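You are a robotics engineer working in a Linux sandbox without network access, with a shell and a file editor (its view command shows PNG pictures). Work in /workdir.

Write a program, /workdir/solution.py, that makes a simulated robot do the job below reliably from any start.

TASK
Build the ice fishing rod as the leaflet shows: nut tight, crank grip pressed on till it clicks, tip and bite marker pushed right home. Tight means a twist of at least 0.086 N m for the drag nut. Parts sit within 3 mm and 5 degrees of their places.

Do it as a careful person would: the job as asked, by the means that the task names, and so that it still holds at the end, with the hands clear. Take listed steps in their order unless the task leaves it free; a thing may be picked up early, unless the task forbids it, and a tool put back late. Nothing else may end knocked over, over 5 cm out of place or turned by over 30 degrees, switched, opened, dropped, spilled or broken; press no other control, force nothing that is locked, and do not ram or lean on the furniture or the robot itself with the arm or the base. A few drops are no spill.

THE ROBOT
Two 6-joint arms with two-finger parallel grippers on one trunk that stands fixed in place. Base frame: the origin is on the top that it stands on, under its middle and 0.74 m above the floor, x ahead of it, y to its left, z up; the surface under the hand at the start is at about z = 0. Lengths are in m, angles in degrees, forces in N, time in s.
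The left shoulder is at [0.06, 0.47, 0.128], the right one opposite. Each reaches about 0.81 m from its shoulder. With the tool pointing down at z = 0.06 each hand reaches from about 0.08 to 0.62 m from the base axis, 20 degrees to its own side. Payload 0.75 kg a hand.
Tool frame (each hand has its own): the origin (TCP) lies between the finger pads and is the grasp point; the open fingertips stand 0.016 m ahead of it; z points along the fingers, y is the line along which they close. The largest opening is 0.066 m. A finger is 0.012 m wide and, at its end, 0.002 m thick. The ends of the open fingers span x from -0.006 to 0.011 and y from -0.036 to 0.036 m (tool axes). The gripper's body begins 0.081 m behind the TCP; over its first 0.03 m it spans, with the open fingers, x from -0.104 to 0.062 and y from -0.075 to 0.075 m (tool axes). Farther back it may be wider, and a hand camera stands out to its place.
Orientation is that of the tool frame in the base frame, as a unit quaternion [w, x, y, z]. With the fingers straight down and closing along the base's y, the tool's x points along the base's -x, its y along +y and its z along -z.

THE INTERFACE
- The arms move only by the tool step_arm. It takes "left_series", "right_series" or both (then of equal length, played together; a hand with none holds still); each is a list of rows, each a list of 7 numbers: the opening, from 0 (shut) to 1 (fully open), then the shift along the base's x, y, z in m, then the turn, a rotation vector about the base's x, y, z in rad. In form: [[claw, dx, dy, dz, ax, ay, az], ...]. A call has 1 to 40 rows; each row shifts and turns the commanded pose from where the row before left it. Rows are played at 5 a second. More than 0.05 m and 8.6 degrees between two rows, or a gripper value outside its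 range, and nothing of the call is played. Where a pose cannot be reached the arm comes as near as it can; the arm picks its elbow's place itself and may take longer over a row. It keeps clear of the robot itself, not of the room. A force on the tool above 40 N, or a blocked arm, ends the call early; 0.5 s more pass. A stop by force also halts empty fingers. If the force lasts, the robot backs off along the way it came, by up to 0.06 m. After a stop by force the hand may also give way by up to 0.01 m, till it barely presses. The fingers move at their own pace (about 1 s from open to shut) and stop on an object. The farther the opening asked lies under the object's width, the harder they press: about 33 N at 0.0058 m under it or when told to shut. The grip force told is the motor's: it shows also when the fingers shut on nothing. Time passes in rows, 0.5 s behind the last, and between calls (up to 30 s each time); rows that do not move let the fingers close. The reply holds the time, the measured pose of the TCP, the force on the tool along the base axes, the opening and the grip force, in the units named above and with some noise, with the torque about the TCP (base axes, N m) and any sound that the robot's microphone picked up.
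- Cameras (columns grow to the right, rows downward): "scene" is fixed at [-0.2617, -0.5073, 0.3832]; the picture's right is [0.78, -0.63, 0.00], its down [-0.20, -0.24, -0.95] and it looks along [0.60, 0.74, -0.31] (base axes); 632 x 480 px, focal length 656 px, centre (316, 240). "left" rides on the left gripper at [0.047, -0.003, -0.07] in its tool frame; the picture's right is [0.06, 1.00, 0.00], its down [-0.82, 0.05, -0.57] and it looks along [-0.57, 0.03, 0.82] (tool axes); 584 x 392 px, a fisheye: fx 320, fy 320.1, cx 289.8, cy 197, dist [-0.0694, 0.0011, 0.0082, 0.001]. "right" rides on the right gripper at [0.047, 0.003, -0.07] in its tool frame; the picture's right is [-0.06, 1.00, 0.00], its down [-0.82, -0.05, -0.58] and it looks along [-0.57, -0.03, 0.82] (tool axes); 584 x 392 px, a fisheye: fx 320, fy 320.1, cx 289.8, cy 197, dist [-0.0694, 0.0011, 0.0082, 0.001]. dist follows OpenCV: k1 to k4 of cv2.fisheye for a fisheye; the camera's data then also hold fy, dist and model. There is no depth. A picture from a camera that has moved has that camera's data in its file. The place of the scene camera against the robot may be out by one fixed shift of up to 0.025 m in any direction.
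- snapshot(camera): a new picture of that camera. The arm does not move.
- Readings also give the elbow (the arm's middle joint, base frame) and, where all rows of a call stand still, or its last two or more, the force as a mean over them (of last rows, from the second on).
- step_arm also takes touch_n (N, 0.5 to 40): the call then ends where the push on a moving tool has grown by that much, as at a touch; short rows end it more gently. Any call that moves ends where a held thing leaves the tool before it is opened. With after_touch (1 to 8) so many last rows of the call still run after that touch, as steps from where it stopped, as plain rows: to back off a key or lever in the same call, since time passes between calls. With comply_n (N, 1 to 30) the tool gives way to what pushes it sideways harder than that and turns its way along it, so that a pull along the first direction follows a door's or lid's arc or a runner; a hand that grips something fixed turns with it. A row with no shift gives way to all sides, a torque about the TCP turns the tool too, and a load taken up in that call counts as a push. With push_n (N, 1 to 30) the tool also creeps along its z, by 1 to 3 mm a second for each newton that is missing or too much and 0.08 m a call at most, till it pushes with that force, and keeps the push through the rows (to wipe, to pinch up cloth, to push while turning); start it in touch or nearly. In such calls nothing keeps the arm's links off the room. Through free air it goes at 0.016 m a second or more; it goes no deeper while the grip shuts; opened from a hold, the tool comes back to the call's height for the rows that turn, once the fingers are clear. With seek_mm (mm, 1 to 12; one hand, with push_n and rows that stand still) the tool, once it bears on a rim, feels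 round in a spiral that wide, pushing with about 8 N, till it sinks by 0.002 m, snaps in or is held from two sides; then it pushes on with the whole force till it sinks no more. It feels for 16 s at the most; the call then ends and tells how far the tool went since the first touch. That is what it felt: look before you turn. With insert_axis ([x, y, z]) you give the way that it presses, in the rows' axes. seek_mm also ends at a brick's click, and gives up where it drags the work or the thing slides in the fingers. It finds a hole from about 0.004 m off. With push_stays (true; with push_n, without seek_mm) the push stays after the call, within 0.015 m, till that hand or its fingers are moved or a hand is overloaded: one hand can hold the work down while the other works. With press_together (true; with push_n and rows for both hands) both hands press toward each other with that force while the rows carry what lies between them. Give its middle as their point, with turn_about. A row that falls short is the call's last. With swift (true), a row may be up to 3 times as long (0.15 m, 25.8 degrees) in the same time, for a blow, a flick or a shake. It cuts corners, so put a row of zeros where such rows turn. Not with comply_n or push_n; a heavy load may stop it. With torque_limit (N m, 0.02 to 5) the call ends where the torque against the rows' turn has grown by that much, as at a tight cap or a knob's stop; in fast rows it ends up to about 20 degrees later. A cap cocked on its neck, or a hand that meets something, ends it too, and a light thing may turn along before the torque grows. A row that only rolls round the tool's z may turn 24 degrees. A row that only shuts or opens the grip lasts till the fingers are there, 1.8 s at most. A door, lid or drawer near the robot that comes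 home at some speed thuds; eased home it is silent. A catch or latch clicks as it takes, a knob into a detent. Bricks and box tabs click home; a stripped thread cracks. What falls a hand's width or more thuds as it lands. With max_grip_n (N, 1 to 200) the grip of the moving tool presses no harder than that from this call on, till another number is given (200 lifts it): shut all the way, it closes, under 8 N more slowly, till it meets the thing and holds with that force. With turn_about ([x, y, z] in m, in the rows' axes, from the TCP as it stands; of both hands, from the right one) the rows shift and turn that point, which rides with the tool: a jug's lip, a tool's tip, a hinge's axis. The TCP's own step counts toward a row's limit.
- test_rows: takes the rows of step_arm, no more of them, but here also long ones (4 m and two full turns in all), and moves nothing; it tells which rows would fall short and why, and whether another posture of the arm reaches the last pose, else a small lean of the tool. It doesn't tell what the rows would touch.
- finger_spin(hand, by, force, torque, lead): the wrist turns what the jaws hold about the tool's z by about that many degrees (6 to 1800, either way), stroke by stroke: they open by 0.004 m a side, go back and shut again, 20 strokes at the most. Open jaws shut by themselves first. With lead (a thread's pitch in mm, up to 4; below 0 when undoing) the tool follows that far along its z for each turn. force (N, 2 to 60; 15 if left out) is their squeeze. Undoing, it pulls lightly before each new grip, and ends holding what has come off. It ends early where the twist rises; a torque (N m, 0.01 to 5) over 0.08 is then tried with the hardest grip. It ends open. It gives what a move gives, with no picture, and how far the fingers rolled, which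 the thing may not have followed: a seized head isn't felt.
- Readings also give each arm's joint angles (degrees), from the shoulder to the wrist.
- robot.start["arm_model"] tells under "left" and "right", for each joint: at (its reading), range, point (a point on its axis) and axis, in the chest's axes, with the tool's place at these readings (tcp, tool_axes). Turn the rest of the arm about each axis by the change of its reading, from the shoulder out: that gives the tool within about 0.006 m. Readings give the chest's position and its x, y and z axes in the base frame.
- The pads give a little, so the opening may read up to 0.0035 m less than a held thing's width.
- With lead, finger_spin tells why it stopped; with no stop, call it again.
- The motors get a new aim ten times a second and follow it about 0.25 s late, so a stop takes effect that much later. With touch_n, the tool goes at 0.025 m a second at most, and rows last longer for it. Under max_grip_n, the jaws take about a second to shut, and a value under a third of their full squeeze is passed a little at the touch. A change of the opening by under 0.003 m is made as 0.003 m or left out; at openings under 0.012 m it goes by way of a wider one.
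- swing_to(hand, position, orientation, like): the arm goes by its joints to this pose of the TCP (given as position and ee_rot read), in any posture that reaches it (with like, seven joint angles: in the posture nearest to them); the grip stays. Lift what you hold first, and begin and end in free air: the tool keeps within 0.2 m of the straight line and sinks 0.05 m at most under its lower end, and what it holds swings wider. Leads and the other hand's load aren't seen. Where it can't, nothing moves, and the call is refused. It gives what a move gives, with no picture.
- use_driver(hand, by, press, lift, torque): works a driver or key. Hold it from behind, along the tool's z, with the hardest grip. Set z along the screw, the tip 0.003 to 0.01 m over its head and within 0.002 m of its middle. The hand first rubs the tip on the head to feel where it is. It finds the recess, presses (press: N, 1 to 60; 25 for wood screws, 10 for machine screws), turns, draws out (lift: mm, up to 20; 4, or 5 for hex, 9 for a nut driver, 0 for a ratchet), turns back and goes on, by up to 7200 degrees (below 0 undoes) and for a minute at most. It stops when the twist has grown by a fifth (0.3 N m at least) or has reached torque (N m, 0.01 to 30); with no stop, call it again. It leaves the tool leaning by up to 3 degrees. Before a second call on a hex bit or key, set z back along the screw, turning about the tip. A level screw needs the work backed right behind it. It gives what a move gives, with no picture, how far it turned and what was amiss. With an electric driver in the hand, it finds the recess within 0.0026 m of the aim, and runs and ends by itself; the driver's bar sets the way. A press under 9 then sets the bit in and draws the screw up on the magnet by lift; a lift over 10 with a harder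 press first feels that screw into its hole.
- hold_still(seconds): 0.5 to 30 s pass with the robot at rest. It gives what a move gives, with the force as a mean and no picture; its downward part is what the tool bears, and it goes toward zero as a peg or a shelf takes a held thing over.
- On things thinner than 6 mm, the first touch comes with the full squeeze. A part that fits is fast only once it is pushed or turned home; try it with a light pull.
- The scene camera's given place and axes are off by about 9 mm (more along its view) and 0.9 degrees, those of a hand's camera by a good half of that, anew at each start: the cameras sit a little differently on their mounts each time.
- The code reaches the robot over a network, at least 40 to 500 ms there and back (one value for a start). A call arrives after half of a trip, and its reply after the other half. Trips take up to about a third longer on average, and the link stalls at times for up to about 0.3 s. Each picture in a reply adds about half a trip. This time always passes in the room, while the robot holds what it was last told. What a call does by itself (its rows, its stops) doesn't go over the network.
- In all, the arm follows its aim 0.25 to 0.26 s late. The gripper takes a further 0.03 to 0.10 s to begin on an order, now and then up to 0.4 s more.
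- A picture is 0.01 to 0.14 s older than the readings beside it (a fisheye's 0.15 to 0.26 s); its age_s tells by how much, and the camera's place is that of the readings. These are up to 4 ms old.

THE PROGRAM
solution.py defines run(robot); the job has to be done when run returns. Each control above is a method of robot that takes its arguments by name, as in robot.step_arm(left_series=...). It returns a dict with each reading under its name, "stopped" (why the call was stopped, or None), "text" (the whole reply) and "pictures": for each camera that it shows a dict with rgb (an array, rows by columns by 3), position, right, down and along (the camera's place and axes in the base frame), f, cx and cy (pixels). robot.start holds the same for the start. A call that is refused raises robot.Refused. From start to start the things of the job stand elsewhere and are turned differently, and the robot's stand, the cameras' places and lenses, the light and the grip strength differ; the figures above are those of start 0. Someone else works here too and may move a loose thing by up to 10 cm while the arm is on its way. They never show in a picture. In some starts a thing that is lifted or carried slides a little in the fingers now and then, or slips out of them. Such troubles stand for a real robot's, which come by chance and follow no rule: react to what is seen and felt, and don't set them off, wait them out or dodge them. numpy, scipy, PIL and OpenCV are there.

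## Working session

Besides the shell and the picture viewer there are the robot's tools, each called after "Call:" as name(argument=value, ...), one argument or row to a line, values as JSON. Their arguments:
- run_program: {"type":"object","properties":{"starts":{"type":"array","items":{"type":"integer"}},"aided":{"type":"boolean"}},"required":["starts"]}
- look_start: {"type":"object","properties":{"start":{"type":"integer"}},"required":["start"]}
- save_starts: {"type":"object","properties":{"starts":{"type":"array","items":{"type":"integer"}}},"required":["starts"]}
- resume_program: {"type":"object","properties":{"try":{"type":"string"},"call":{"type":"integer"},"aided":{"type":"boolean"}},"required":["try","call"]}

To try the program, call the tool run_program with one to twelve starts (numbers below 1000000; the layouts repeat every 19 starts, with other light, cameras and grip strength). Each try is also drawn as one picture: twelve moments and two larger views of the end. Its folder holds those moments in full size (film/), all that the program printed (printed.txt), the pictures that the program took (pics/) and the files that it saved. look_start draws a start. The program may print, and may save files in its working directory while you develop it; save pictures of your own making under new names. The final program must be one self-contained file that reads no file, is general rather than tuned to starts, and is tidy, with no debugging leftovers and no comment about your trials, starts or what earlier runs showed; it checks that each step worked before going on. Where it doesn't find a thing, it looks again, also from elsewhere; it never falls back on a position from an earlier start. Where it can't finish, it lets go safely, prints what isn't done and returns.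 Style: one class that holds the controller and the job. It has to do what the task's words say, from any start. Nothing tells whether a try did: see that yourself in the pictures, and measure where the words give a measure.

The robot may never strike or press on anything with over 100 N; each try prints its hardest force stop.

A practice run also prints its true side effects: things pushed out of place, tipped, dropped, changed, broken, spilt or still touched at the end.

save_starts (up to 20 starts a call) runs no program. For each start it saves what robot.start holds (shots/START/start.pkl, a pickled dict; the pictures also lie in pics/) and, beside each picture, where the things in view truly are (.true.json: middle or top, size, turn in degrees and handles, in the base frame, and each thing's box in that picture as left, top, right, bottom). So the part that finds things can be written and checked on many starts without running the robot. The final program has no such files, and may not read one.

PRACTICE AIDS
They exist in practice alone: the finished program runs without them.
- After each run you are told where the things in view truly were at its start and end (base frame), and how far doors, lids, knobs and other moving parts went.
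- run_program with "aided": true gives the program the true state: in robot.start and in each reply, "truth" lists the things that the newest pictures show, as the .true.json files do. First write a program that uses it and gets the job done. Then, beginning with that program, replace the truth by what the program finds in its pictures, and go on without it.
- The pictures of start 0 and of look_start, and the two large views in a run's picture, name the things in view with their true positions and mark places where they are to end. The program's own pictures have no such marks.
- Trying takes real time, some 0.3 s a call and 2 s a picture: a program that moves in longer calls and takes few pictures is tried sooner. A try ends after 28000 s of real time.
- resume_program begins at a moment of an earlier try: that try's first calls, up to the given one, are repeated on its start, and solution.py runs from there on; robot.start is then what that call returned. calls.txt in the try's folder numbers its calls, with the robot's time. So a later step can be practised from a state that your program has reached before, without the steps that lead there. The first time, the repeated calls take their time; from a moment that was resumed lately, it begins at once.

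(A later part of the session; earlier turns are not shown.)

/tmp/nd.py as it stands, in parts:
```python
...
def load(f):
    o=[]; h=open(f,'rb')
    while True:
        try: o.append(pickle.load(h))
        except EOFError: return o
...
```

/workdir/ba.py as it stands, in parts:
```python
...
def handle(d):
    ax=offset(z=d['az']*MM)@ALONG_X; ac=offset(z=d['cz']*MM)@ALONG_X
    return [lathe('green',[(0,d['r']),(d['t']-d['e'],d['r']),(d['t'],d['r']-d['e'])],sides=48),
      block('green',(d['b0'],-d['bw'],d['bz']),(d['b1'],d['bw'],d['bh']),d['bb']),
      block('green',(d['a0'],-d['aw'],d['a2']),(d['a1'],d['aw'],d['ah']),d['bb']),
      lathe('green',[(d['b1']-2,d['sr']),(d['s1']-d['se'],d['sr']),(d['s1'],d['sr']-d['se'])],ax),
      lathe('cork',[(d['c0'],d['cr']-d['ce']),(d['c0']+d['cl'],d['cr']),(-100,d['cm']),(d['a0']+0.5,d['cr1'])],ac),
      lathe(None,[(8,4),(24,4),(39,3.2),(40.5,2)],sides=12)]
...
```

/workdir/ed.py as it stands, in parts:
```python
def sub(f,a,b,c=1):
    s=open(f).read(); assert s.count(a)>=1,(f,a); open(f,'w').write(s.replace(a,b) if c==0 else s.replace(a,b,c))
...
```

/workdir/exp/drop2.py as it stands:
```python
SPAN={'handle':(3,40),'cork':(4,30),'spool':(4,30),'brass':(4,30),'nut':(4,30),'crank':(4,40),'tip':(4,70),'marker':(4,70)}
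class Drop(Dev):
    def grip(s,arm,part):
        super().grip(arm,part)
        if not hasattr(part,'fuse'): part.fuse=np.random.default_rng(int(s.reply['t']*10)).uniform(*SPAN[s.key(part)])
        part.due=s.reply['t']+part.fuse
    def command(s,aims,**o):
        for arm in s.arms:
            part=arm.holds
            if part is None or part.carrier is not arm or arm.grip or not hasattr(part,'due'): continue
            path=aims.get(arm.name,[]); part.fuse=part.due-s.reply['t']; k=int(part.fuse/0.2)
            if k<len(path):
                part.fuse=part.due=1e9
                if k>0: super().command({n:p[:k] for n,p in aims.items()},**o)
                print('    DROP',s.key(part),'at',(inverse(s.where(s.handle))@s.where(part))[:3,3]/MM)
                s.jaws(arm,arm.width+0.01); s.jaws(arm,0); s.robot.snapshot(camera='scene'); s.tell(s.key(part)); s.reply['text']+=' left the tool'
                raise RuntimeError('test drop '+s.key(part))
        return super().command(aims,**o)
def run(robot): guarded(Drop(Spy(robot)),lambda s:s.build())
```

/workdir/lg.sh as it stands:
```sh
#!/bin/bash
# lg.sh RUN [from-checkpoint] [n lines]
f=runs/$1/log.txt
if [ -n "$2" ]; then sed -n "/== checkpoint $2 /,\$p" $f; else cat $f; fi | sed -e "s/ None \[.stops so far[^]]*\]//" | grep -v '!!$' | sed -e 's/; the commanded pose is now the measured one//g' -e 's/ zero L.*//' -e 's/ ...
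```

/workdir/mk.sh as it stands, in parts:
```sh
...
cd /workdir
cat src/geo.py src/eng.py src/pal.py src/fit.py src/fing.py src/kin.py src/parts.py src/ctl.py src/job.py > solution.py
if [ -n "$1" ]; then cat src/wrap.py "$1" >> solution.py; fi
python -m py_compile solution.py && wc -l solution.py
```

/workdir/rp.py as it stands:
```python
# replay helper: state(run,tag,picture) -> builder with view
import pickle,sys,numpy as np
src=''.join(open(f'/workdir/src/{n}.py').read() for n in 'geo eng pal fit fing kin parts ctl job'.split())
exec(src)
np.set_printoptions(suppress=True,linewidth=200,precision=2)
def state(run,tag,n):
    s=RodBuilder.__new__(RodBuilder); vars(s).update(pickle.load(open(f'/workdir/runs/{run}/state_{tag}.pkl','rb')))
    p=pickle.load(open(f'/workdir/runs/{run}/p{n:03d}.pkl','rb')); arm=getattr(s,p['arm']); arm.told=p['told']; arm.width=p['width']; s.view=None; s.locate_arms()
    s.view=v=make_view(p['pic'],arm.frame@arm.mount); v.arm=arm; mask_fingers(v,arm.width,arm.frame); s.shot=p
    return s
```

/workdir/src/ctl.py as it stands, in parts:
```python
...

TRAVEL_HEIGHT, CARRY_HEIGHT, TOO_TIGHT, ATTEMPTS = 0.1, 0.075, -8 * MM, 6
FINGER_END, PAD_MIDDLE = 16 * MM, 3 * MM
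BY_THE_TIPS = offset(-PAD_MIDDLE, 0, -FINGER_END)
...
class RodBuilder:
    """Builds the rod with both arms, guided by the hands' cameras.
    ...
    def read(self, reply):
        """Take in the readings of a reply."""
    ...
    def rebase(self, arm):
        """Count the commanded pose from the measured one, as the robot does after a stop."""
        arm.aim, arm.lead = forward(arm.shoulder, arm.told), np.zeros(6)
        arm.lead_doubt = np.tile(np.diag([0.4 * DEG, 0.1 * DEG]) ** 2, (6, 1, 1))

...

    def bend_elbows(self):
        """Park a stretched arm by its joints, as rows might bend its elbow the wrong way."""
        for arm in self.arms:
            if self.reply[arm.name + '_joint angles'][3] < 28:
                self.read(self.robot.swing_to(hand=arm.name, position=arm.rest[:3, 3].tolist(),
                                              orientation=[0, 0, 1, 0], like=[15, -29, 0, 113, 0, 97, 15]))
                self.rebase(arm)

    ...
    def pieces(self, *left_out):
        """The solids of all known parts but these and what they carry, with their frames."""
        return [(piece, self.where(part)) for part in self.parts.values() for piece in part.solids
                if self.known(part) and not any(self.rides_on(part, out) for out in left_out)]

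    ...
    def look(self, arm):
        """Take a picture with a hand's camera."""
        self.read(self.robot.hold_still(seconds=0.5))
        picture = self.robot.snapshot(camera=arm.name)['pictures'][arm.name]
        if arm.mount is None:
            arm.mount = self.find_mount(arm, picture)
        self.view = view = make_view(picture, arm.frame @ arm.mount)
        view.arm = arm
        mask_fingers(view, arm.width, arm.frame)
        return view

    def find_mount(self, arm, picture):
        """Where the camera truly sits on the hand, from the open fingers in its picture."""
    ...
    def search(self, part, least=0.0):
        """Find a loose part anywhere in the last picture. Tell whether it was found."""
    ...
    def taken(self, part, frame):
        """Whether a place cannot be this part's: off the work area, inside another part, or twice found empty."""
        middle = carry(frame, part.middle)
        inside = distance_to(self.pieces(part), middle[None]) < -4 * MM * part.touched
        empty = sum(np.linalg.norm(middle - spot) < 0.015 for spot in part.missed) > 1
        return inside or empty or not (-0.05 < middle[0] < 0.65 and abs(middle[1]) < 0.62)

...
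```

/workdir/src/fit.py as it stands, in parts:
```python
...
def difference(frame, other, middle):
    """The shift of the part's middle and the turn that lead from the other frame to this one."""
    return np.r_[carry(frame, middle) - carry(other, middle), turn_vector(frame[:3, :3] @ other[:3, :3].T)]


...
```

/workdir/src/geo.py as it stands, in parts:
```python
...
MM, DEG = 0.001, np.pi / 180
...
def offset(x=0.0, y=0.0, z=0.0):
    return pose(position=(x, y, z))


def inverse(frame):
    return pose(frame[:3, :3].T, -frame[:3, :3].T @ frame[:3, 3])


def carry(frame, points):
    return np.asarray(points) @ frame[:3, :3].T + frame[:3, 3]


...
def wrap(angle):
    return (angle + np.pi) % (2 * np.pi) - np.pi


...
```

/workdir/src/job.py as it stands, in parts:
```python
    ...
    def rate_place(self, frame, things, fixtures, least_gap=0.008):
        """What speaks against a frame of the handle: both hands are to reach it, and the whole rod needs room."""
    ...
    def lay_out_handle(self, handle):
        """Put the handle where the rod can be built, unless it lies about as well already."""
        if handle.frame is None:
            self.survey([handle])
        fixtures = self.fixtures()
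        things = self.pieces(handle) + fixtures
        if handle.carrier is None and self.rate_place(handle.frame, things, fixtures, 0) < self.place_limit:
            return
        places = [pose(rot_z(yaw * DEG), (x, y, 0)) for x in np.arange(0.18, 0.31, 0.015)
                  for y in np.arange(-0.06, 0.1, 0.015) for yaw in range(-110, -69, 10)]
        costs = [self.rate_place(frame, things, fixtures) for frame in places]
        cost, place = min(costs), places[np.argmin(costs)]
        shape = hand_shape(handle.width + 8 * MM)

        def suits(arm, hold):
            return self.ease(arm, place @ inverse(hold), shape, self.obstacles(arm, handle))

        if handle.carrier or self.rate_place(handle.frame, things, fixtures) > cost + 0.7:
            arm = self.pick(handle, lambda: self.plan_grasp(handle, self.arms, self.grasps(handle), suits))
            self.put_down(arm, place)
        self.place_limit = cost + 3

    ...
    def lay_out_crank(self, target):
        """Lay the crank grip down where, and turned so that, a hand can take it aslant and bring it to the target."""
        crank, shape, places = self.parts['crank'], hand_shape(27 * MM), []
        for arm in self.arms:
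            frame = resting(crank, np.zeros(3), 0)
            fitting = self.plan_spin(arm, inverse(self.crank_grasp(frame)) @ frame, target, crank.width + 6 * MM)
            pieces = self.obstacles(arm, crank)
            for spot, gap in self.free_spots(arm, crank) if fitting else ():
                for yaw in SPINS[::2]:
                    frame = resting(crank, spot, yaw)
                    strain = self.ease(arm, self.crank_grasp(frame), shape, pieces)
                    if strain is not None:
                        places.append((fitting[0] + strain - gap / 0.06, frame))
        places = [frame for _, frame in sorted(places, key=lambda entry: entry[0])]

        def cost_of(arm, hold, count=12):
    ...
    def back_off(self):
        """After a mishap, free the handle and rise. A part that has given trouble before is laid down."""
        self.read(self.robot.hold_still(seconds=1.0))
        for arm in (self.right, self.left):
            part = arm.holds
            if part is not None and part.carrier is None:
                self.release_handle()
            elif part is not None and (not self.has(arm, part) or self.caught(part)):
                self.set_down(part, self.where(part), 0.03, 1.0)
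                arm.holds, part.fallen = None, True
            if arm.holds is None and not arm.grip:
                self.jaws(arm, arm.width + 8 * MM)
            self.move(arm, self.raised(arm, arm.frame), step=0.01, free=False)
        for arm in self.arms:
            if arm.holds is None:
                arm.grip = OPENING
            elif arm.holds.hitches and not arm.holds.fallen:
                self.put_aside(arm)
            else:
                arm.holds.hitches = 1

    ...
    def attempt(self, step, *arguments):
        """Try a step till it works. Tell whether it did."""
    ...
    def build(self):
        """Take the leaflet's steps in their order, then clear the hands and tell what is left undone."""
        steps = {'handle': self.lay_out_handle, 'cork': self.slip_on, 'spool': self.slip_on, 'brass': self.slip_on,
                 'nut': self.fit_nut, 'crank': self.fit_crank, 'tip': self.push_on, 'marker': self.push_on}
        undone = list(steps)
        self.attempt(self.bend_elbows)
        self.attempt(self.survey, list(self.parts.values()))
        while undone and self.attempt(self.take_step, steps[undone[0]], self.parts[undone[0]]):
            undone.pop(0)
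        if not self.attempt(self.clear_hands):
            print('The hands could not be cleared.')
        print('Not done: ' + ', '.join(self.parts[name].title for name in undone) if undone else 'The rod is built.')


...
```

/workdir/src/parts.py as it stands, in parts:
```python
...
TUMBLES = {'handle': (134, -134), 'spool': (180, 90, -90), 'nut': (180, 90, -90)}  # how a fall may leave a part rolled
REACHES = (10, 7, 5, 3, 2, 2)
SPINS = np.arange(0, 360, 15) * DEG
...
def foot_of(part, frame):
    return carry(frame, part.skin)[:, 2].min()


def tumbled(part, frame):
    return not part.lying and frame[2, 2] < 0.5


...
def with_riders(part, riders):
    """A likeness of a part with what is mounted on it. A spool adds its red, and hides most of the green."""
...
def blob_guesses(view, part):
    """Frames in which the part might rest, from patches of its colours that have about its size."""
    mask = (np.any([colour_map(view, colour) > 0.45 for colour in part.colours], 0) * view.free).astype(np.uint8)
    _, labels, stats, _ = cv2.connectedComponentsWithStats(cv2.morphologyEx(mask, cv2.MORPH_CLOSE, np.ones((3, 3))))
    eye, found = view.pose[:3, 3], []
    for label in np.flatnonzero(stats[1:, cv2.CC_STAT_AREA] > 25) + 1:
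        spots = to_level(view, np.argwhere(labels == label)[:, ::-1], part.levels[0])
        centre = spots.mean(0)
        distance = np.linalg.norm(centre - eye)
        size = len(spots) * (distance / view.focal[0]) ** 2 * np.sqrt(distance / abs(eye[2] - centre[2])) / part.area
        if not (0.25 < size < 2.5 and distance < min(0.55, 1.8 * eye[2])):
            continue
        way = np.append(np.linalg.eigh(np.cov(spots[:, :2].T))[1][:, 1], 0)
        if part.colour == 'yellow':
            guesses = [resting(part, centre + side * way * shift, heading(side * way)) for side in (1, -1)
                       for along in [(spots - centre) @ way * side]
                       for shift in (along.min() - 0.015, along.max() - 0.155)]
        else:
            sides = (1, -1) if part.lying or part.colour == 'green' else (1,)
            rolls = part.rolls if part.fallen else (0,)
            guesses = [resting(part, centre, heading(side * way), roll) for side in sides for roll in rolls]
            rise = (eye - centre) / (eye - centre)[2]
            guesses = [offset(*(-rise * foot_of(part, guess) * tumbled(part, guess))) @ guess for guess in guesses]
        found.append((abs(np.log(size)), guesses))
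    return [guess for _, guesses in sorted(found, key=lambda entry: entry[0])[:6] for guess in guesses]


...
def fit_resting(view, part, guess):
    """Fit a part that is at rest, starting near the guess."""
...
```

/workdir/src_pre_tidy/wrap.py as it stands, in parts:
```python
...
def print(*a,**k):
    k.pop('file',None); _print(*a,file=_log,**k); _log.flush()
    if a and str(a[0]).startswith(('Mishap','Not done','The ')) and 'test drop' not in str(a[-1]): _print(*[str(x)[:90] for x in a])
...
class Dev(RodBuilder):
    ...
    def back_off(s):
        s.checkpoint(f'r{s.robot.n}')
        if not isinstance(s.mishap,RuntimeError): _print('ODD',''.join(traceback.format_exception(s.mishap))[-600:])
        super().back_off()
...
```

Call:
run_program(
  starts=[76,88,89,90,91,92],
  aided=true,
)

```text
start 76: the program ran to its end; ended at 118 s after 94 calls; force stops 0; side effects: none; picture: runs/059_start76/film.png
truly, at the start (base frame, m): rod handle middle [0.166, 0.079, 0.02], turned -108.0 degrees; cork washer middle [0.365, 0.205, 0.02], turned -79.0 degrees; red line spool middle [0.203, -0.164, 0.012], turned 157.0 degrees; brass washer middle [0.375, 0.151, 0.019], turned -79.0 degrees; yellow rod tip middle [0.371, -0.058, 0.02], turned -123.0 degrees; bite marker middle [0.339, -0.025, 0.02], turned -123.0 degrees; drag nut middle [0.229, 0.296, 0.007], turned -95.0 degrees; crank grip middle [0.335, 0.43, 0.006], turned 140.0 degrees; tip rest middle [0.36, -0.033, 0.011], turned -123.0 degrees; leaflet middle [0.567, 0.046, 0.133], turned -88.0 degrees; parts board middle [0.362, 0.219, 0.012], turned -79.0 degrees
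truly, at the end (base frame, m): rod handle middle [0.224, 0.035, 0.02], turned -89.0 degrees; cork washer middle [0.244, -0.011, 0.01], turned -33.0 degrees; red line spool middle [0.203, -0.164, 0.012], turned 157.0 degrees; brass washer middle [0.374, 0.151, 0.019], turned -79.0 degrees; yellow rod tip middle [0.371, -0.058, 0.02], turned -123.0 degrees; bite marker middle [0.339, -0.025, 0.02], turned -123.0 degrees; drag nut middle [0.229, 0.296, 0.007], turned -95.0 degrees; crank grip middle [0.335, 0.43, 0.006], turned 140.0 degrees; parts board middle [0.361, 0.22, 0.012], turned -79.0 degrees; ice fishing lure middle [0.58, -0.45, 0.006], turned -88.0 degrees; woolly hat middle [0.571, 0.598, 0.093], turned -75.0 degrees; ice fishing lure middle [0.62, -0.37, 0.006], turned -101.0 degrees
10, in view_poses
    tools = [offset(*(eye - (tool @ arm.mount)[:3, 3])[:2]) @ tool for eye, tool in zip(eyes, tools)]
                             ~~~~~^~~~~~~~~~~
ValueError: matmul: Input operand 1 does not have enough dimensions (has 0, gufunc core with signature (n?,k),(k,m?)->(n?,m?) requires 1)

Mishap: matmul: Input operand 1 does not have enough dimensions (has 0, gufunc core with signature
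ODD e_stock
    self.look_for(part)
    ~~~~~~~~~~~~~^^^^^^
  File "solution.py", line 1867, in look_for
    self.travel(arm, self.view_poses(arm, carry(part.frame, part.middle), 0.115)[0])
                     ~~~~~~~~~~~~~~~^^^^^^^^^^^^^^^^^^^^^^^^^^^^^^^^^^^^^^^^^^^^
  File "solution.py", line 1510, in view_poses
    tools = [offset(*(eye - (tool @ arm.mount)[:3, 3])[:2]) @ tool for eye, tool in zip(eyes, tools)]
                             ~~~~~^~~~~~~~~~~
ValueError: matmul: Input operand 1 does not have enough dimensions (has 0, gufunc core with signature (n?,k),(k,m?)->(n?,m?) requires 1)

Mishap: matmul: Input operand 1 does not have enough dimensions (has 0, gufunc core with signature
ODD e_stock
    self.look_for(part)
    ~~~~~~~~~~~~~^^^^^^
  File "solution.py", line 1867, in look_for
    self.travel(arm, self.view_poses(arm, carry(part.frame, part.middle), 0.115)[0])
                     ~~~~~~~~~~~~~~~^^^^^^^^^^^^^^^^^^^^^^^^^^^^^^^^^^^^^^^^^^^^
  File "solution.py", line 1510, in view_poses
    tools = [offset(*(eye - (tool @ arm.mount)[:3, 3])[:2]) @ tool for eye, tool in zip(eyes, tools)]
                             ~~~~~^~~~~~~~~~~
ValueError: matmul: Input operand 1 does not have enough dimensions (has 0, gufunc core with signature (n?,k),(k,m?)->(n?,m?) requires 1)

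Mishap: matmul: Input operand 1 does not have enough dimensions (has 0, gufunc core with signature
ODD e_stock
    self.look_for(part)
    ~~~~~~~~~~~~~^^^^^^
  File "solution.py", line 1867, in look_for
    self.travel(arm, self.view_poses(arm, carry(part.frame, part.middle), 0.115)[0])
                     ~~~~~~~~~~~~~~~^^^^^^^^^^^^^^^^^^^^^^^^^^^^^^^^^^^^^^^^^^^^
  File "solution.py", line 1510, in view_poses
    tools = [offset(*(eye - (tool @ arm.mount)[:3, 3])[:2]) @ tool for eye, tool in zip(eyes, tools)]
                             ~~~~~^~~~~~~~~~~
ValueError: matmul: Input operand 1 does not have enough dimensions (has 0, gufunc core with signature (n?,k),(k,m?)->(n?,m?) requires 1)

Not done: cork washer, spool, brass washer, drag nut, crank grip, tip, bite marker

start 88: the program ran to its end; ended at 1338 s after 831 calls; force stops 0; side effects: none; picture: runs/059_start88/film.png
truly, at the start (base frame, m): rod handle middle [0.105, 0.172, 0.02], turned 128.0 degrees; cork washer middle [0.357, 0.269, 0.02], turned -86.0 degrees; red line spool middle [0.262, -0.114, 0.012], turned -97.0 degrees; brass washer middle [0.361, 0.214, 0.019], turned -86.0 degrees; yellow rod tip middle [0.339, 0.034, 0.02], turned -103.0 degrees; bite marker middle [0.298, 0.055, 0.02], turned -103.0 degrees; drag nut middle [0.434, 0.214, 0.007], turned 2.0 degrees; crank grip middle [0.475, 0.398, 0.006], turned -7.0 degrees; tip rest middle [0.32, 0.054, 0.011], turned -103.0 degrees; parts board middle [0.356, 0.284, 0.012], turned -86.0 degrees; woolly hat middle [0.571, 0.598, 0.093], turned -75.0 degrees; leaflet middle [0.577, 0.108, 0.133], turned -88.0 degrees
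truly, at the end (base frame, m): rod handle middle [0.2, 0.025, 0.02], turned -92.0 degrees; red line spool middle [0.198, -0.008, 0.023], turned -13.0 degrees; brass washer middle [0.198, -0.008, 0.026], turned -38.0 degrees; yellow rod tip middle [0.193, -0.161, 0.013], turned -92.0 degrees; bite marker middle [0.188, -0.273, 0.011], turned -93.0 degrees; drag nut middle [0.198, -0.008, 0.034], turned 95.0 degrees; crank grip middle [0.22, -0.013, 0.038], turned 118.0 degrees; parts board middle [0.356, 0.284, 0.012], turned -86.0 degrees; ice fishing lure middle [0.58, -0.45, 0.006], turned -88.0 degrees; woolly hat middle [0.571, 0.598, 0.093], turned -75.0 degrees; ice fishing lure middle [0.62, -0.37, 0.006], turned -101.0 degrees; tip rest middle [0.321, 0.054, 0.011], turned -103.0 degrees
Mishap: the left hand cannot reach where it is to go
The rod is built.

start 89: the program ran to its end; ended at 1009 s after 764 calls; force stops 0; side effects: none; picture: runs/059_start89/film.png
truly, at the start (base frame, m): rod handle middle [0.137, -0.197, 0.02], turned 168.0 degrees; cork washer middle [0.322, 0.074, 0.02], turned -120.0 degrees; red line spool middle [0.333, -0.186, 0.012], turned 124.0 degrees; brass washer middle [0.294, 0.027, 0.019], turned -120.0 degrees; yellow rod tip middle [0.457, -0.16, 0.02], turned -93.0 degrees; bite marker middle [0.414, -0.147, 0.02], turned -93.0 degrees; drag nut middle [0.441, 0.135, 0.007], turned -59.0 degrees; crank grip middle [0.299, 0.279, 0.006], turned -84.0 degrees; parts board middle [0.33, 0.087, 0.012], turned -120.0 degrees; tip rest middle [0.436, -0.144, 0.011], turned -93.0 degrees; leaflet middle [0.628, -0.123, 0.133], turned -92.0 degrees
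truly, at the end (base frame, m): rod handle middle [0.181, 0.03, 0.02], turned -90.0 degrees; red line spool middle [0.181, -0.003, 0.023], turned 175.0 degrees; brass washer middle [0.181, -0.003, 0.026], turned -116.0 degrees; yellow rod tip middle [0.182, -0.156, 0.013], turned -90.0 degrees; bite marker middle [0.182, -0.267, 0.011], turned -90.0 degrees; drag nut middle [0.181, -0.003, 0.034], turned -14.0 degrees; crank grip middle [0.158, -0.001, 0.038], turned -46.0 degrees; tip rest middle [0.435, -0.144, 0.011], turned -93.0 degrees; woolly hat middle [0.621, 0.448, 0.093], turned -75.0 degrees; parts board middle [0.329, 0.087, 0.012], turned -120.0 degrees
The rod is built.

start 90: the program ran to its end; ended at 1181 s after 732 calls; force stops 0; side effects: none; picture: runs/059_start90/film.png
truly, at the start (base frame, m): rod handle middle [0.195, 0.165, 0.02], turned -77.0 degrees; cork washer middle [0.371, 0.215, 0.02], turned -87.0 degrees; red line spool middle [0.196, -0.147, 0.012], turned -74.0 degrees; brass washer middle [0.374, 0.16, 0.019], turned -87.0 degrees; yellow rod tip middle [0.445, -0.019, 0.02], turned -64.0 degrees; bite marker middle [0.4, -0.028, 0.02], turned -64.0 degrees; drag nut middle [0.442, 0.118, 0.007], turned 92.0 degrees; crank grip middle [0.437, 0.248, 0.006], turned 131.0 degrees; parts board middle [0.37, 0.23, 0.012], turned -87.0 degrees; tip rest middle [0.418, -0.015, 0.011], turned -64.0 degrees; leaflet middle [0.623, 0.023, 0.133], turned -87.0 degrees; woolly hat middle [0.621, 0.548, 0.093], turned -75.0 degrees
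truly, at the end (base frame, m): rod handle middle [0.223, 0.035, 0.02], turned -93.0 degrees; red line spool middle [0.221, 0.002, 0.023], turned 11.0 degrees; brass washer middle [0.221, 0.002, 0.026], turned -125.0 degrees; yellow rod tip middle [0.213, -0.151, 0.013], turned -93.0 degrees; bite marker middle [0.208, -0.262, 0.011], turned -92.0 degrees; drag nut middle [0.221, 0.002, 0.034], turned -166.0 degrees; crank grip middle [0.243, 0.007, 0.038], turned -24.0 degrees; parts board middle [0.37, 0.23, 0.012], turned -87.0 degrees; woolly hat middle [0.621, 0.548, 0.093], turned -75.0 degrees
Mishap: stopped in row 3 (left hand): the held thing left the tool; the commanded pose is now the 
The rod is built.

start 91: the program ran to its end; ended at 359 s after 258 calls; force stops 1, the hardest at 52 N; side effects: none; picture: runs/059_start91/film.png
truly, at the start (base frame, m): rod handle middle [0.16, 0.128, 0.02], turned 101.0 degrees; cork washer middle [0.393, 0.293, 0.02], turned -94.0 degrees; red line spool middle [0.305, 0.159, 0.012], turned 83.0 degrees; brass washer middle [0.389, 0.238, 0.019], turned -94.0 degrees; yellow rod tip middle [0.485, -0.102, 0.02], turned -90.0 degrees; bite marker middle [0.441, -0.091, 0.02], turned -90.0 degrees; drag nut middle [0.435, 0.092, 0.007], turned -150.0 degrees; crank grip middle [0.346, 0.361, 0.006], turned 4.0 degrees; tip rest middle [0.463, -0.087, 0.011], turned -90.0 degrees; parts board middle [0.394, 0.308, 0.012], turned -94.0 degrees; leaflet middle [0.643, 0.05, 0.133], turned -91.0 degrees
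truly, at the end (base frame, m): rod handle middle [0.203, 0.038, 0.02], turned -91.0 degrees; cork washer middle [0.202, 0.005, 0.01], turned 135.0 degrees; red line spool middle [0.274, 0.021, 0.008], turned 61.0 degrees; brass washer middle [0.388, 0.238, 0.019], turned -94.0 degrees; yellow rod tip middle [0.485, -0.102, 0.02], turned -90.0 degrees; bite marker middle [0.441, -0.091, 0.02], turned -90.0 degrees; drag nut middle [0.435, 0.092, 0.007], turned -150.0 degrees; crank grip middle [0.346, 0.361, 0.006], turned 4.0 degrees; parts board middle [0.394, 0.308, 0.012], turned -94.0 degrees; woolly hat middle [0.621, 0.548, 0.093], turned -75.0 degrees
Mishap: stopped in row 5 (left hand): the force on the tool passed its limit at 52 N (the readings
Mishap: the fingers did not close on the handle
Mishap: the fingers did not close on the handle
Mishap: the fingers did not close on the handle
Mishap: stopped in row 4 (left hand): the held thing left the tool; the commanded pose is now the 
Not done: spool, brass washer, drag nut, crank grip, tip, bite marker

start 92: the program ran to its end; ended at 1438 s after 976 calls; force stops 0; side effects: none; picture: runs/059_start92/film.png
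truly, at the start (base frame, m): rod handle middle [0.159, 0.166, 0.02], turned 148.0 degrees; cork washer middle [0.359, 0.161, 0.02], turned -84.0 degrees; red line spool middle [0.209, -0.248, 0.012], turned -168.0 degrees; brass washer middle [0.365, 0.106, 0.019], turned -84.0 degrees; yellow rod tip middle [0.381, -0.134, 0.02], turned -74.0 degrees; bite marker middle [0.335, -0.136, 0.02], turned -74.0 degrees; drag nut middle [0.461, 0.173, 0.007], turned -75.0 degrees; crank grip middle [0.42, 0.31, 0.006], turned 81.0 degrees; parts board middle [0.357, 0.176, 0.012], turned -84.0 degrees; tip rest middle [0.356, -0.126, 0.011], turned -74.0 degrees; leaflet middle [0.561, -0.073, 0.133], turned -89.0 degrees; woolly hat middle [0.571, 0.498, 0.093], turned -75.0 degrees
truly, at the end (base frame, m): rod handle middle [0.23, 0.033, 0.02], turned -87.0 degrees; red line spool middle [0.231, 0.001, 0.023], turned -8.0 degrees; brass washer middle [0.231, 0.001, 0.026], turned 163.0 degrees; yellow rod tip middle [0.238, -0.153, 0.013], turned -87.0 degrees; bite marker middle [0.243, -0.264, 0.011], turned -87.0 degrees; drag nut middle [0.232, 0.0, 0.034], turned -60.0 degrees; crank grip middle [0.254, -0.002, 0.038], turned -71.0 degrees; parts board middle [0.357, 0.176, 0.012], turned -84.0 degrees; woolly hat middle [0.571, 0.498, 0.093], turned -75.0 degrees; tip rest middle [0.356, -0.126, 0.011], turned -74.0 degrees; ice fishing lure middle [0.58, -0.55, 0.006], turned -88.0 degrees; ice fishing lure middle [0.62, -0.47, 0.006], turned -101.0 degrees
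The rod is built.
```

Call:
save_starts(
  starts=[62,70,73,74,75,76,77,78,79,80,81,82,83,84,85,86,87,88,89,90],
)

```text
shots/62: start.pkl, pics/000_scene.true.json, pics/000_right.true.json, pics/000_left.true.json
shots/70: start.pkl, pics/000_scene.true.json, pics/000_right.true.json, pics/000_left.true.json
shots/73: start.pkl, pics/000_scene.true.json, pics/000_right.true.json, pics/000_left.true.json
shots/74: start.pkl, pics/000_scene.true.json, pics/000_right.true.json, pics/000_left.true.json
shots/75: start.pkl, pics/000_scene.true.json, pics/000_right.true.json, pics/000_left.true.json
shots/76: start.pkl, pics/000_scene.true.json, pics/000_right.true.json, pics/000_left.true.json
shots/77: start.pkl, pics/000_scene.true.json, pics/000_right.true.json, pics/000_left.true.json
shots/78: start.pkl, pics/000_scene.true.json, pics/000_right.true.json, pics/000_left.true.json
shots/79: start.pkl, pics/000_scene.true.json, pics/000_right.true.json, pics/000_left.true.json
shots/80: start.pkl, pics/000_scene.true.json, pics/000_right.true.json, pics/000_left.true.json
shots/81: start.pkl, pics/000_scene.true.json, pics/000_right.true.json, pics/000_left.true.json
shots/82: start.pkl, pics/000_scene.true.json, pics/000_right.true.json, pics/000_left.true.json
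shots/83: start.pkl, pics/000_scene.true.json, pics/000_right.true.json, pics/000_left.true.json
shots/84: start.pkl, pics/000_scene.true.json, pics/000_right.true.json, pics/000_left.true.json
shots/85: start.pkl, pics/000_scene.true.json, pics/000_right.true.json, pics/000_left.true.json
shots/86: start.pkl, pics/000_scene.true.json, pics/000_right.true.json, pics/000_left.true.json
shots/87: start.pkl, pics/000_scene.true.json, pics/000_right.true.json, pics/000_left.true.json
shots/88: start.pkl, pics/000_scene.true.json, pics/000_right.true.json, pics/000_left.true.json
shots/89: start.pkl, pics/000_scene.true.json, pics/000_right.true.json, pics/000_left.true.json
shots/90: start.pkl, pics/000_scene.true.json, pics/000_right.true.json, pics/000_left.true.json
```

```bash
cd /workdir && cat > /tmp/t.py <<'EOF'
from rp import *
import glob
for st in [62,70]+list(range(73,91)):
    d=sorted(glob.glob(f'runs/05[469]_start{st}'))[0]
    S=pickle.load(open(sorted(glob.glob(d+'/state_nut.pkl'))[0],'rb'))
    start=pickle.load(open(f'shots/{st}/start.pkl','rb'))
    s=RodBuilder(Record(start=start)); out=[]
    for arm in s.arms:
        m=s.find_mount(arm,start['pictures'][arm.name]); m0=S[arm.name].mount
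        e=difference(inverse(m),inverse(m0),np.array([0.003,0,0.014])); out+= [e[:3]/MM, round(np.linalg.norm(e[3:])/DEG,2)]
    print(st,*out)
EOF
python /tmp/t.py; ./lg.sh 059_start91 cork 70 150
```

```text
62 [0.01 0.   0.  ] 0.03 [ 0.05  0.03 -0.12] 0.12
70 [ 0.01 -0.03  0.05] 0.07 [-0.   -0.02  0.02] 0.04
73 [-0.   -0.   -0.02] 0.04 [-0.01  0.01  0.04] 0.09
74 [-0.01 -0.06  0.13] 0.13 [-0.02 -0.02  0.05] 0.07
75 [-0.03  0.03 -0.12] 0.07 [-0.01 -0.02  0.06] 0.08
76 [-0.01 -0.    0.03] 0.05 [ 0.01  0.01 -0.02] 0.05
77 [-0.01  0.   -0.03] 0.01 [ 0.01 -0.04  0.05] 0.04
78 [-0.01  0.   -0.05] 0.05 [ 0.05  0.02 -0.19] 0.06
79 [-0. -0. -0.] 0.01 [ 0.    0.01 -0.01] 0.05
80 [ 0.01 -0.01  0.02] 0.06 [-0.   -0.    0.04] 0.04
81 [-0.02  0.02 -0.04] 0.02 [ 0.08 -0.04 -0.07] 0.11
82 [-0.    0.    0.01] 0.04 [ 0.02 -0.02  0.06] 0.16
83 [-0.01 -0.01  0.02] 0.05 [ 0.02 -0.   -0.01] 0.06
84 [-0.01 -0.01  0.02] 0.07 [-0.01 -0.01 -0.  ] 0.05
85 [ 0.    0.01 -0.03] 0.08 [ 0.04  0.09 -0.42] 0.15
86 [-0.01 -0.02  0.01] 0.09 [ 0.01 -0.01  0.01] 0.06
87 [-0.02  0.01 -0.03] 0.02 [-0.01 -0.02  0.06] 0.02
88 [-0.02 -0.02 -0.  ] 0.08 [ 0.01 -0.    0.02] 0.03
89 [-0.01 -0.03  0.08] 0.13 [-0.03 -0.05  0.09] 0.07
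90 [-0.05  0.06 -0.04] 0.18 [-0.01  0.01 -0.02] 0.06
== checkpoint cork call 88 t 120.8
 [91] p21 track spool ok 0.95/1.00 s0 err [ 7.6 -3.7 0. ]
 [94] p22 track spool ok 0.95/1.00 s0 err [ 7.6 -3.7 0.1]
 [100] p23 track spool ok 0.94/1.00 s0 err [ 7.6 -3.7 0.1]
 before grip spool [ 3.4 -0.2 14.8]
 [102] jaws left 0 -> 56.4 force 32.9
 [105] p24 track spool ok 0.88/0.88 s0 err [ 7.5 -3.7 -0.2] in hand [ 3.1 0.1 13.3] axis [ 0.3 0.2 -57.3]
 [108] p25 track spool ok 0.89/0.87 s0 err [ 5.2 -3.1 1.7] in hand [ 3.1 0.1 13.3] axis [ 0.3 0.2 -57.3]
 [108] p25 track handle ok 0.88/0.38 s0 err [ 4.5 -2.1 -0. ] yaw -0.7
 DROP spool at [-1.6 0.8 41.9]
 [111] jaws left 66 -> 66.0 force 0.0
 [112] jaws left 0 -> 0.0 force 23.8
 TRUE spool ([0.225, 0.038, 0.028], [0.015, 0.04], 'yaw', -19.0, 'tilt', 180)
Mishap: test drop spool
== checkpoint r113 call 113 t 150.8
 [116] jaws left 8 -> 7.9 force 0.0
 [121] p27 track handle ok 0.64/0.71 s0 err [ 4.2 -2.1 -0. ] yaw -0.7
 [125] p28 track handle ok 0.65/0.67 s0 err [ 4.2 -1.9 -0. ] yaw -0.7
 [129] p29 track handle ok 0.66/0.90 s0 err [ 4.3 -2.2 -0. ] yaw -0.7
 [132] p30 track spool ok 0.95/0.93 s123 err [ 4.6 0.3 -14.2]
 [143] p33 track handle ok 0.64/0.71 s0 err [ 4.2 -2.9 -0.5] yaw -0.5
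 [146] p34 track handle ok 0.56/0.61 s0 err [ 4.2 -3. -0.5] yaw -0.5
 [153] p35 track handle ok 0.58/0.59 s0 err [ 4.3 -3. -0.5] yaw -0.5
 [154] step_arm !! stopped in row 5 (left hand): the force on the tool passed its limit at 52 N (the readings are from after the stop) ['stops so far:
Mishap: stopped in row 5 (left hand): the force on the tool passed its limit at 52 N (the readings are from after the stop)
== checkpoint r154 call 154 t 210.3
 [161] p36 track handle ok 0.79/0.96 s1 err [ 5.9 -2.2 -0.5] yaw -0.6
 [164] p37 track handle ok 0.68/0.60 s0 err [ 5.8 -2. -0.5] yaw -0.6
 [167] p38 track handle ok 0.61/0.57 s0 err [ 5.7 -2.2 -0.5] yaw -0.6
 [172] p39 track handle ok 0.62/0.58 s0 err [ 5.7 -2.2 -0.5] yaw -0.7
 before grip handle [ 3.2 0.5 44.4]
 [177] jaws right 0 -> 0.0 force 25.8
Mishap: the fingers did not close on the handle
== checkpoint r177 call 177 t 243.1
 [179] jaws right 8 -> 7.9 force 0.0
 [185] p40 track handle ok 0.77/0.80 s0 err [ 5.9 -2.1 -0.5] yaw -0.7
 [188] p41 track handle ok 0.66/0.60 s0 err [ 6. -2.4 -0.5] yaw -0.7
 [191] p42 track handle ok 0.63/0.58 s0 err [ 6.1 -2.6 -0.5] yaw -0.7
 [196] p43 track handle ok 0.63/0.58 s0 err [ 6.1 -2.6 -0.5] yaw -0.7
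 before grip handle [ 2.3 -0.6 44.1]
 [202] jaws right 0 -> 0.0 force 25.6
Mishap: the fingers did not close on the handle
== checkpoint r202 call 202 t 273.9
 [204] jaws right 8 -> 7.9 force 0.0
 [210] p44 track handle ok 0.77/0.67 s0 err [ 4.4 -3.1 -0.5] yaw -0.5
 [213] p45 track handle ok 0.66/0.69 s0 err [ 4.8 -3.1 -0.5] yaw -0.6
 [216] p46 track handle ok 0.55/0.60 s0 err [ 4.8 -3. -0.5] yaw -0.6
 [223] p47 track handle ok 0.67/0.60 s0 err [ 4.9 -2. -0.5] yaw -0.6
 before grip handle [ 3. 0.1 36.4]
 [227] jaws left 0 -> 0.0 force 25.5
Mishap: the fingers did not close on the handle
== checkpoint r227 call 227 t 309.1
 [230] jaws left 8 -> 7.9 force 0.1
 [235] p48 track handle ok 0.95/0.65 s13 err [ 7.2 -2.7 -0.5] yaw -0.3
 [238] p49 track handle ok 0.89/0.67 s0 err [ 6.7 -2.3 -0.5] yaw -0.3
 [241] p50 track handle ok 0.86/0.61 s1 err [ 6.4 -2.1 -0.5] yaw -0.3
 [245] p51 track handle ok 0.83/0.57 s0 err [ 6.4 -2. -0.5] yaw -0.3
 before grip handle [ 3.4 0.4 16.3]
 [251] jaws left 0 -> 23.1 force 33.3
 [252] step_arm !! stopped in row 4 (left hand): the held thing left the tool ['stops so far: 1, the hardest at 52 N', 'stopped in row 4 (left hand): 
Mishap: stopped in row 4 (left hand): the held thing left the tool
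== checkpoint r252 call 252 t 345.9
 [255] jaws left 8 -> 7.9 force 0.1
Not done: spool, brass washer, drag nut, crank grip, tip, bite marker
calls 258 pictures 51 t 358.6 cpu 20
```

```bash
cd /workdir && cat > /tmp/e10.py <<'EOF'
from ed import *
f='src/ctl.py'
sub(f,'''        if arm.mount is None:
            arm.mount = self.find_mount(arm, picture)
''','')
sub(f,'''        for arm in self.arms:
            self.rebase(arm)

    def make_arm''','''        for arm in self.arms:
            arm.mount = self.find_mount(arm, robot.start['pictures'][arm.name])
            self.rebase(arm)

    def make_arm''')
sub(f,"-8 * MM, 6\n","-8 * MM, 8\n")
f='src/job.py'
sub(f,'''        things = self.pieces(handle) + fixtures
        if handle.carrier is None and self.rate_place(handle.frame, things, fixtures, 0) < self.place_limit:
            return
''','''        things = self.pieces(handle) + fixtures
        lasting = self.pieces(handle, *(part for part in self.parts.values() if part.touched)) + fixtures
        if handle.carrier is None and self.rate_place(handle.frame, lasting, fixtures, 0) < self.place_limit:
            return
''')
f='src/parts.py'
sub(f,'''            guesses = [offset(*(-rise * foot_of(part, guess) * tumbled(part, guess))) @ guess for guess in guesses]
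''','''            guesses = [offset(*(rise * (perch - foot_of(part, guess) * tumbled(part, guess)))) @ guess
                       for guess in guesses for perch in (PERCHES if part.fallen else (0,))]
''')
sub(f,"REACHES = (10","PERCHES = (0, 12 * MM, 24 * MM)  # how high on other things a fall may leave it\nREACHES = (10")
EOF
python /tmp/e10.py; cat > /tmp/t.py <<'EOF'
from rp import *
for n in (30,31,32):
    s=state('059_start91','r154',n); p=s.parts['spool']; p.fallen=True
    whole=with_riders(p,[])
    fs=[fit_resting(s.view,whole,g) for g in blob_guesses(s.view,whole)]
    print(n,[(round(float(f.score),2),round(float(f.merit),2)) for f in fs if f.score>0.4],[s.taken(p,f.frame) for f in fs if f.score>0.4], s.search(p), carry(p.frame,p.middle)/MM, p.frame[2,2])
EOF
python /tmp/t.py; grep -B14 -A6 "cannot reach" runs/059_start88/log.txt | cut -c1-220
```

```text
30 [(0.95, 0.95), (0.95, 0.95), (0.95, 0.95), (0.95, 0.81), (0.95, 0.81), (0.95, 0.81)] [False, False, False, False, False, False] True [226.79  31.54  11.65] 0.9999999666858924
31 [(0.91, 0.03), (0.91, 0.03), (0.91, 0.8), (0.91, 0.8)] [False, False, False, False] True [230.06  34.67  27.09] -0.9999775415955776
32 [(0.87, 0.04), (0.87, 0.03), (0.45, 0.42), (0.86, 0.75), (0.87, 0.75)] [False, False, False, False, False] True [230.21  34.82  27.2 ] -0.9999194734177769
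  [418] jaws left 42 -> 42.0 force 0.0
  [421] p61 track handle ok 0.92/0.81 s0 err [ 3.5  1.  -0. ] yaw -1.1
  [421] p61 track nut ok 0.85/1.00 s1 err [3.6 1.1 0.1] on handle [-0.2  0.1 27.1] axis [ 0.  -0.4 57.3] TRUE z [0.027, 0.041] tilt 0
    TRUE nut ([0.199, -0.006, 0.034], [0.027, 0.041], 'yaw', 97.0, 'tilt', 0)
== checkpoint nut call 421 t 707.1 zero L [-1.1  0.4  0.2  4.6 -1.8 -0.6] R [-1.1  0.1 -0.8  0.7  1.9  2.1]
  [426] p62 track handle ok 0.69/0.74 s0 err [ 3.6  0.7 -0. ] yaw -0.9
  [426] p62 track spool ok 0.98/1.00 s0 err [ 3.6  0.7 -0.2] on handle [ 0.1 -0.3 10.8] axis [-0.1  0.3 57.3] TRUE z [0.011, 0.035] tilt 0
  [430] p63 track crank ok 0.95/1.00 s2 err [6.  4.5 0. ]
  [433] p64 track crank ok 0.90/1.00 s2 err [6.3 4.5 0. ]
  [436] p65 track crank ok 0.75/1.00 s0 err [6.5 4.4 0. ]
    before grip crank [ 3.2 -0.1 13.5]
  [438] jaws left 0 -> 11.9 force 23.4
  [441] p66 track crank ok 0.44/0.65 s1 err [ 6.3  5.7 -0.8] in hand [ 2.9  0.1 14.2] axis [-56.7  -0.2  -7.9]
  [442] step_arm !! None ['left hand out of reach, approached as far as the arm can: row 27 (row 27: the arm is stretched; short by 0.003 m and 1.0 degrees)']
Mishap: the left hand cannot reach where it is to go
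== checkpoint r442 call 442 t 749.4 zero L [-1.1  0.3  0.1  4.6 -1.8 -0.6] R [-1.1  0.1 -0.8  0.7  1.9  2.1]
  [449] p67 track handle ok 0.77/0.77 s0 err [ 3.4  0.6 -0. ] yaw -0.9
    DROP crank at [-323.6   -5.9  199. ]
  [452] step_arm !! None ['heard: thud']
  [452] jaws left 22 -> 21.7 force 0.0
  [453] jaws left 0 -> 0.0 force 19.0
```

```bash
cd /workdir && cat > /tmp/e11.py <<'EOF'
from ed import *
f='src/ctl.py'
sub(f,'''    def bend_elbows(self):
        """Park a stretched arm by its joints, as rows might bend its elbow the wrong way."""''','''    def bend_elbows(self, least):
        """Park an arm by its joints where its elbow reads fewer degrees, as rows might bend it the wrong way."""''')
sub(f,"'_joint angles'][3] < 28:","'_joint angles'][3] < least:")
f='src/job.py'
sub(f,"self.attempt(self.bend_elbows)","self.attempt(self.bend_elbows, 28)")
sub(f,'''        self.read(self.robot.hold_still(seconds=1.0))
''','''        self.read(self.robot.hold_still(seconds=1.0))
        self.bend_elbows(13)
''')
sub('src/wrap.py',"''.join(traceback.format_exception(s.mishap))[-600:]","[(x.name,x.lineno) for x in traceback.extract_tb(s.mishap.__traceback__)][-2:]")
EOF
python /tmp/e11.py; ./mk.sh exp/drop2.py
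```

```text
2119 solution.py
```

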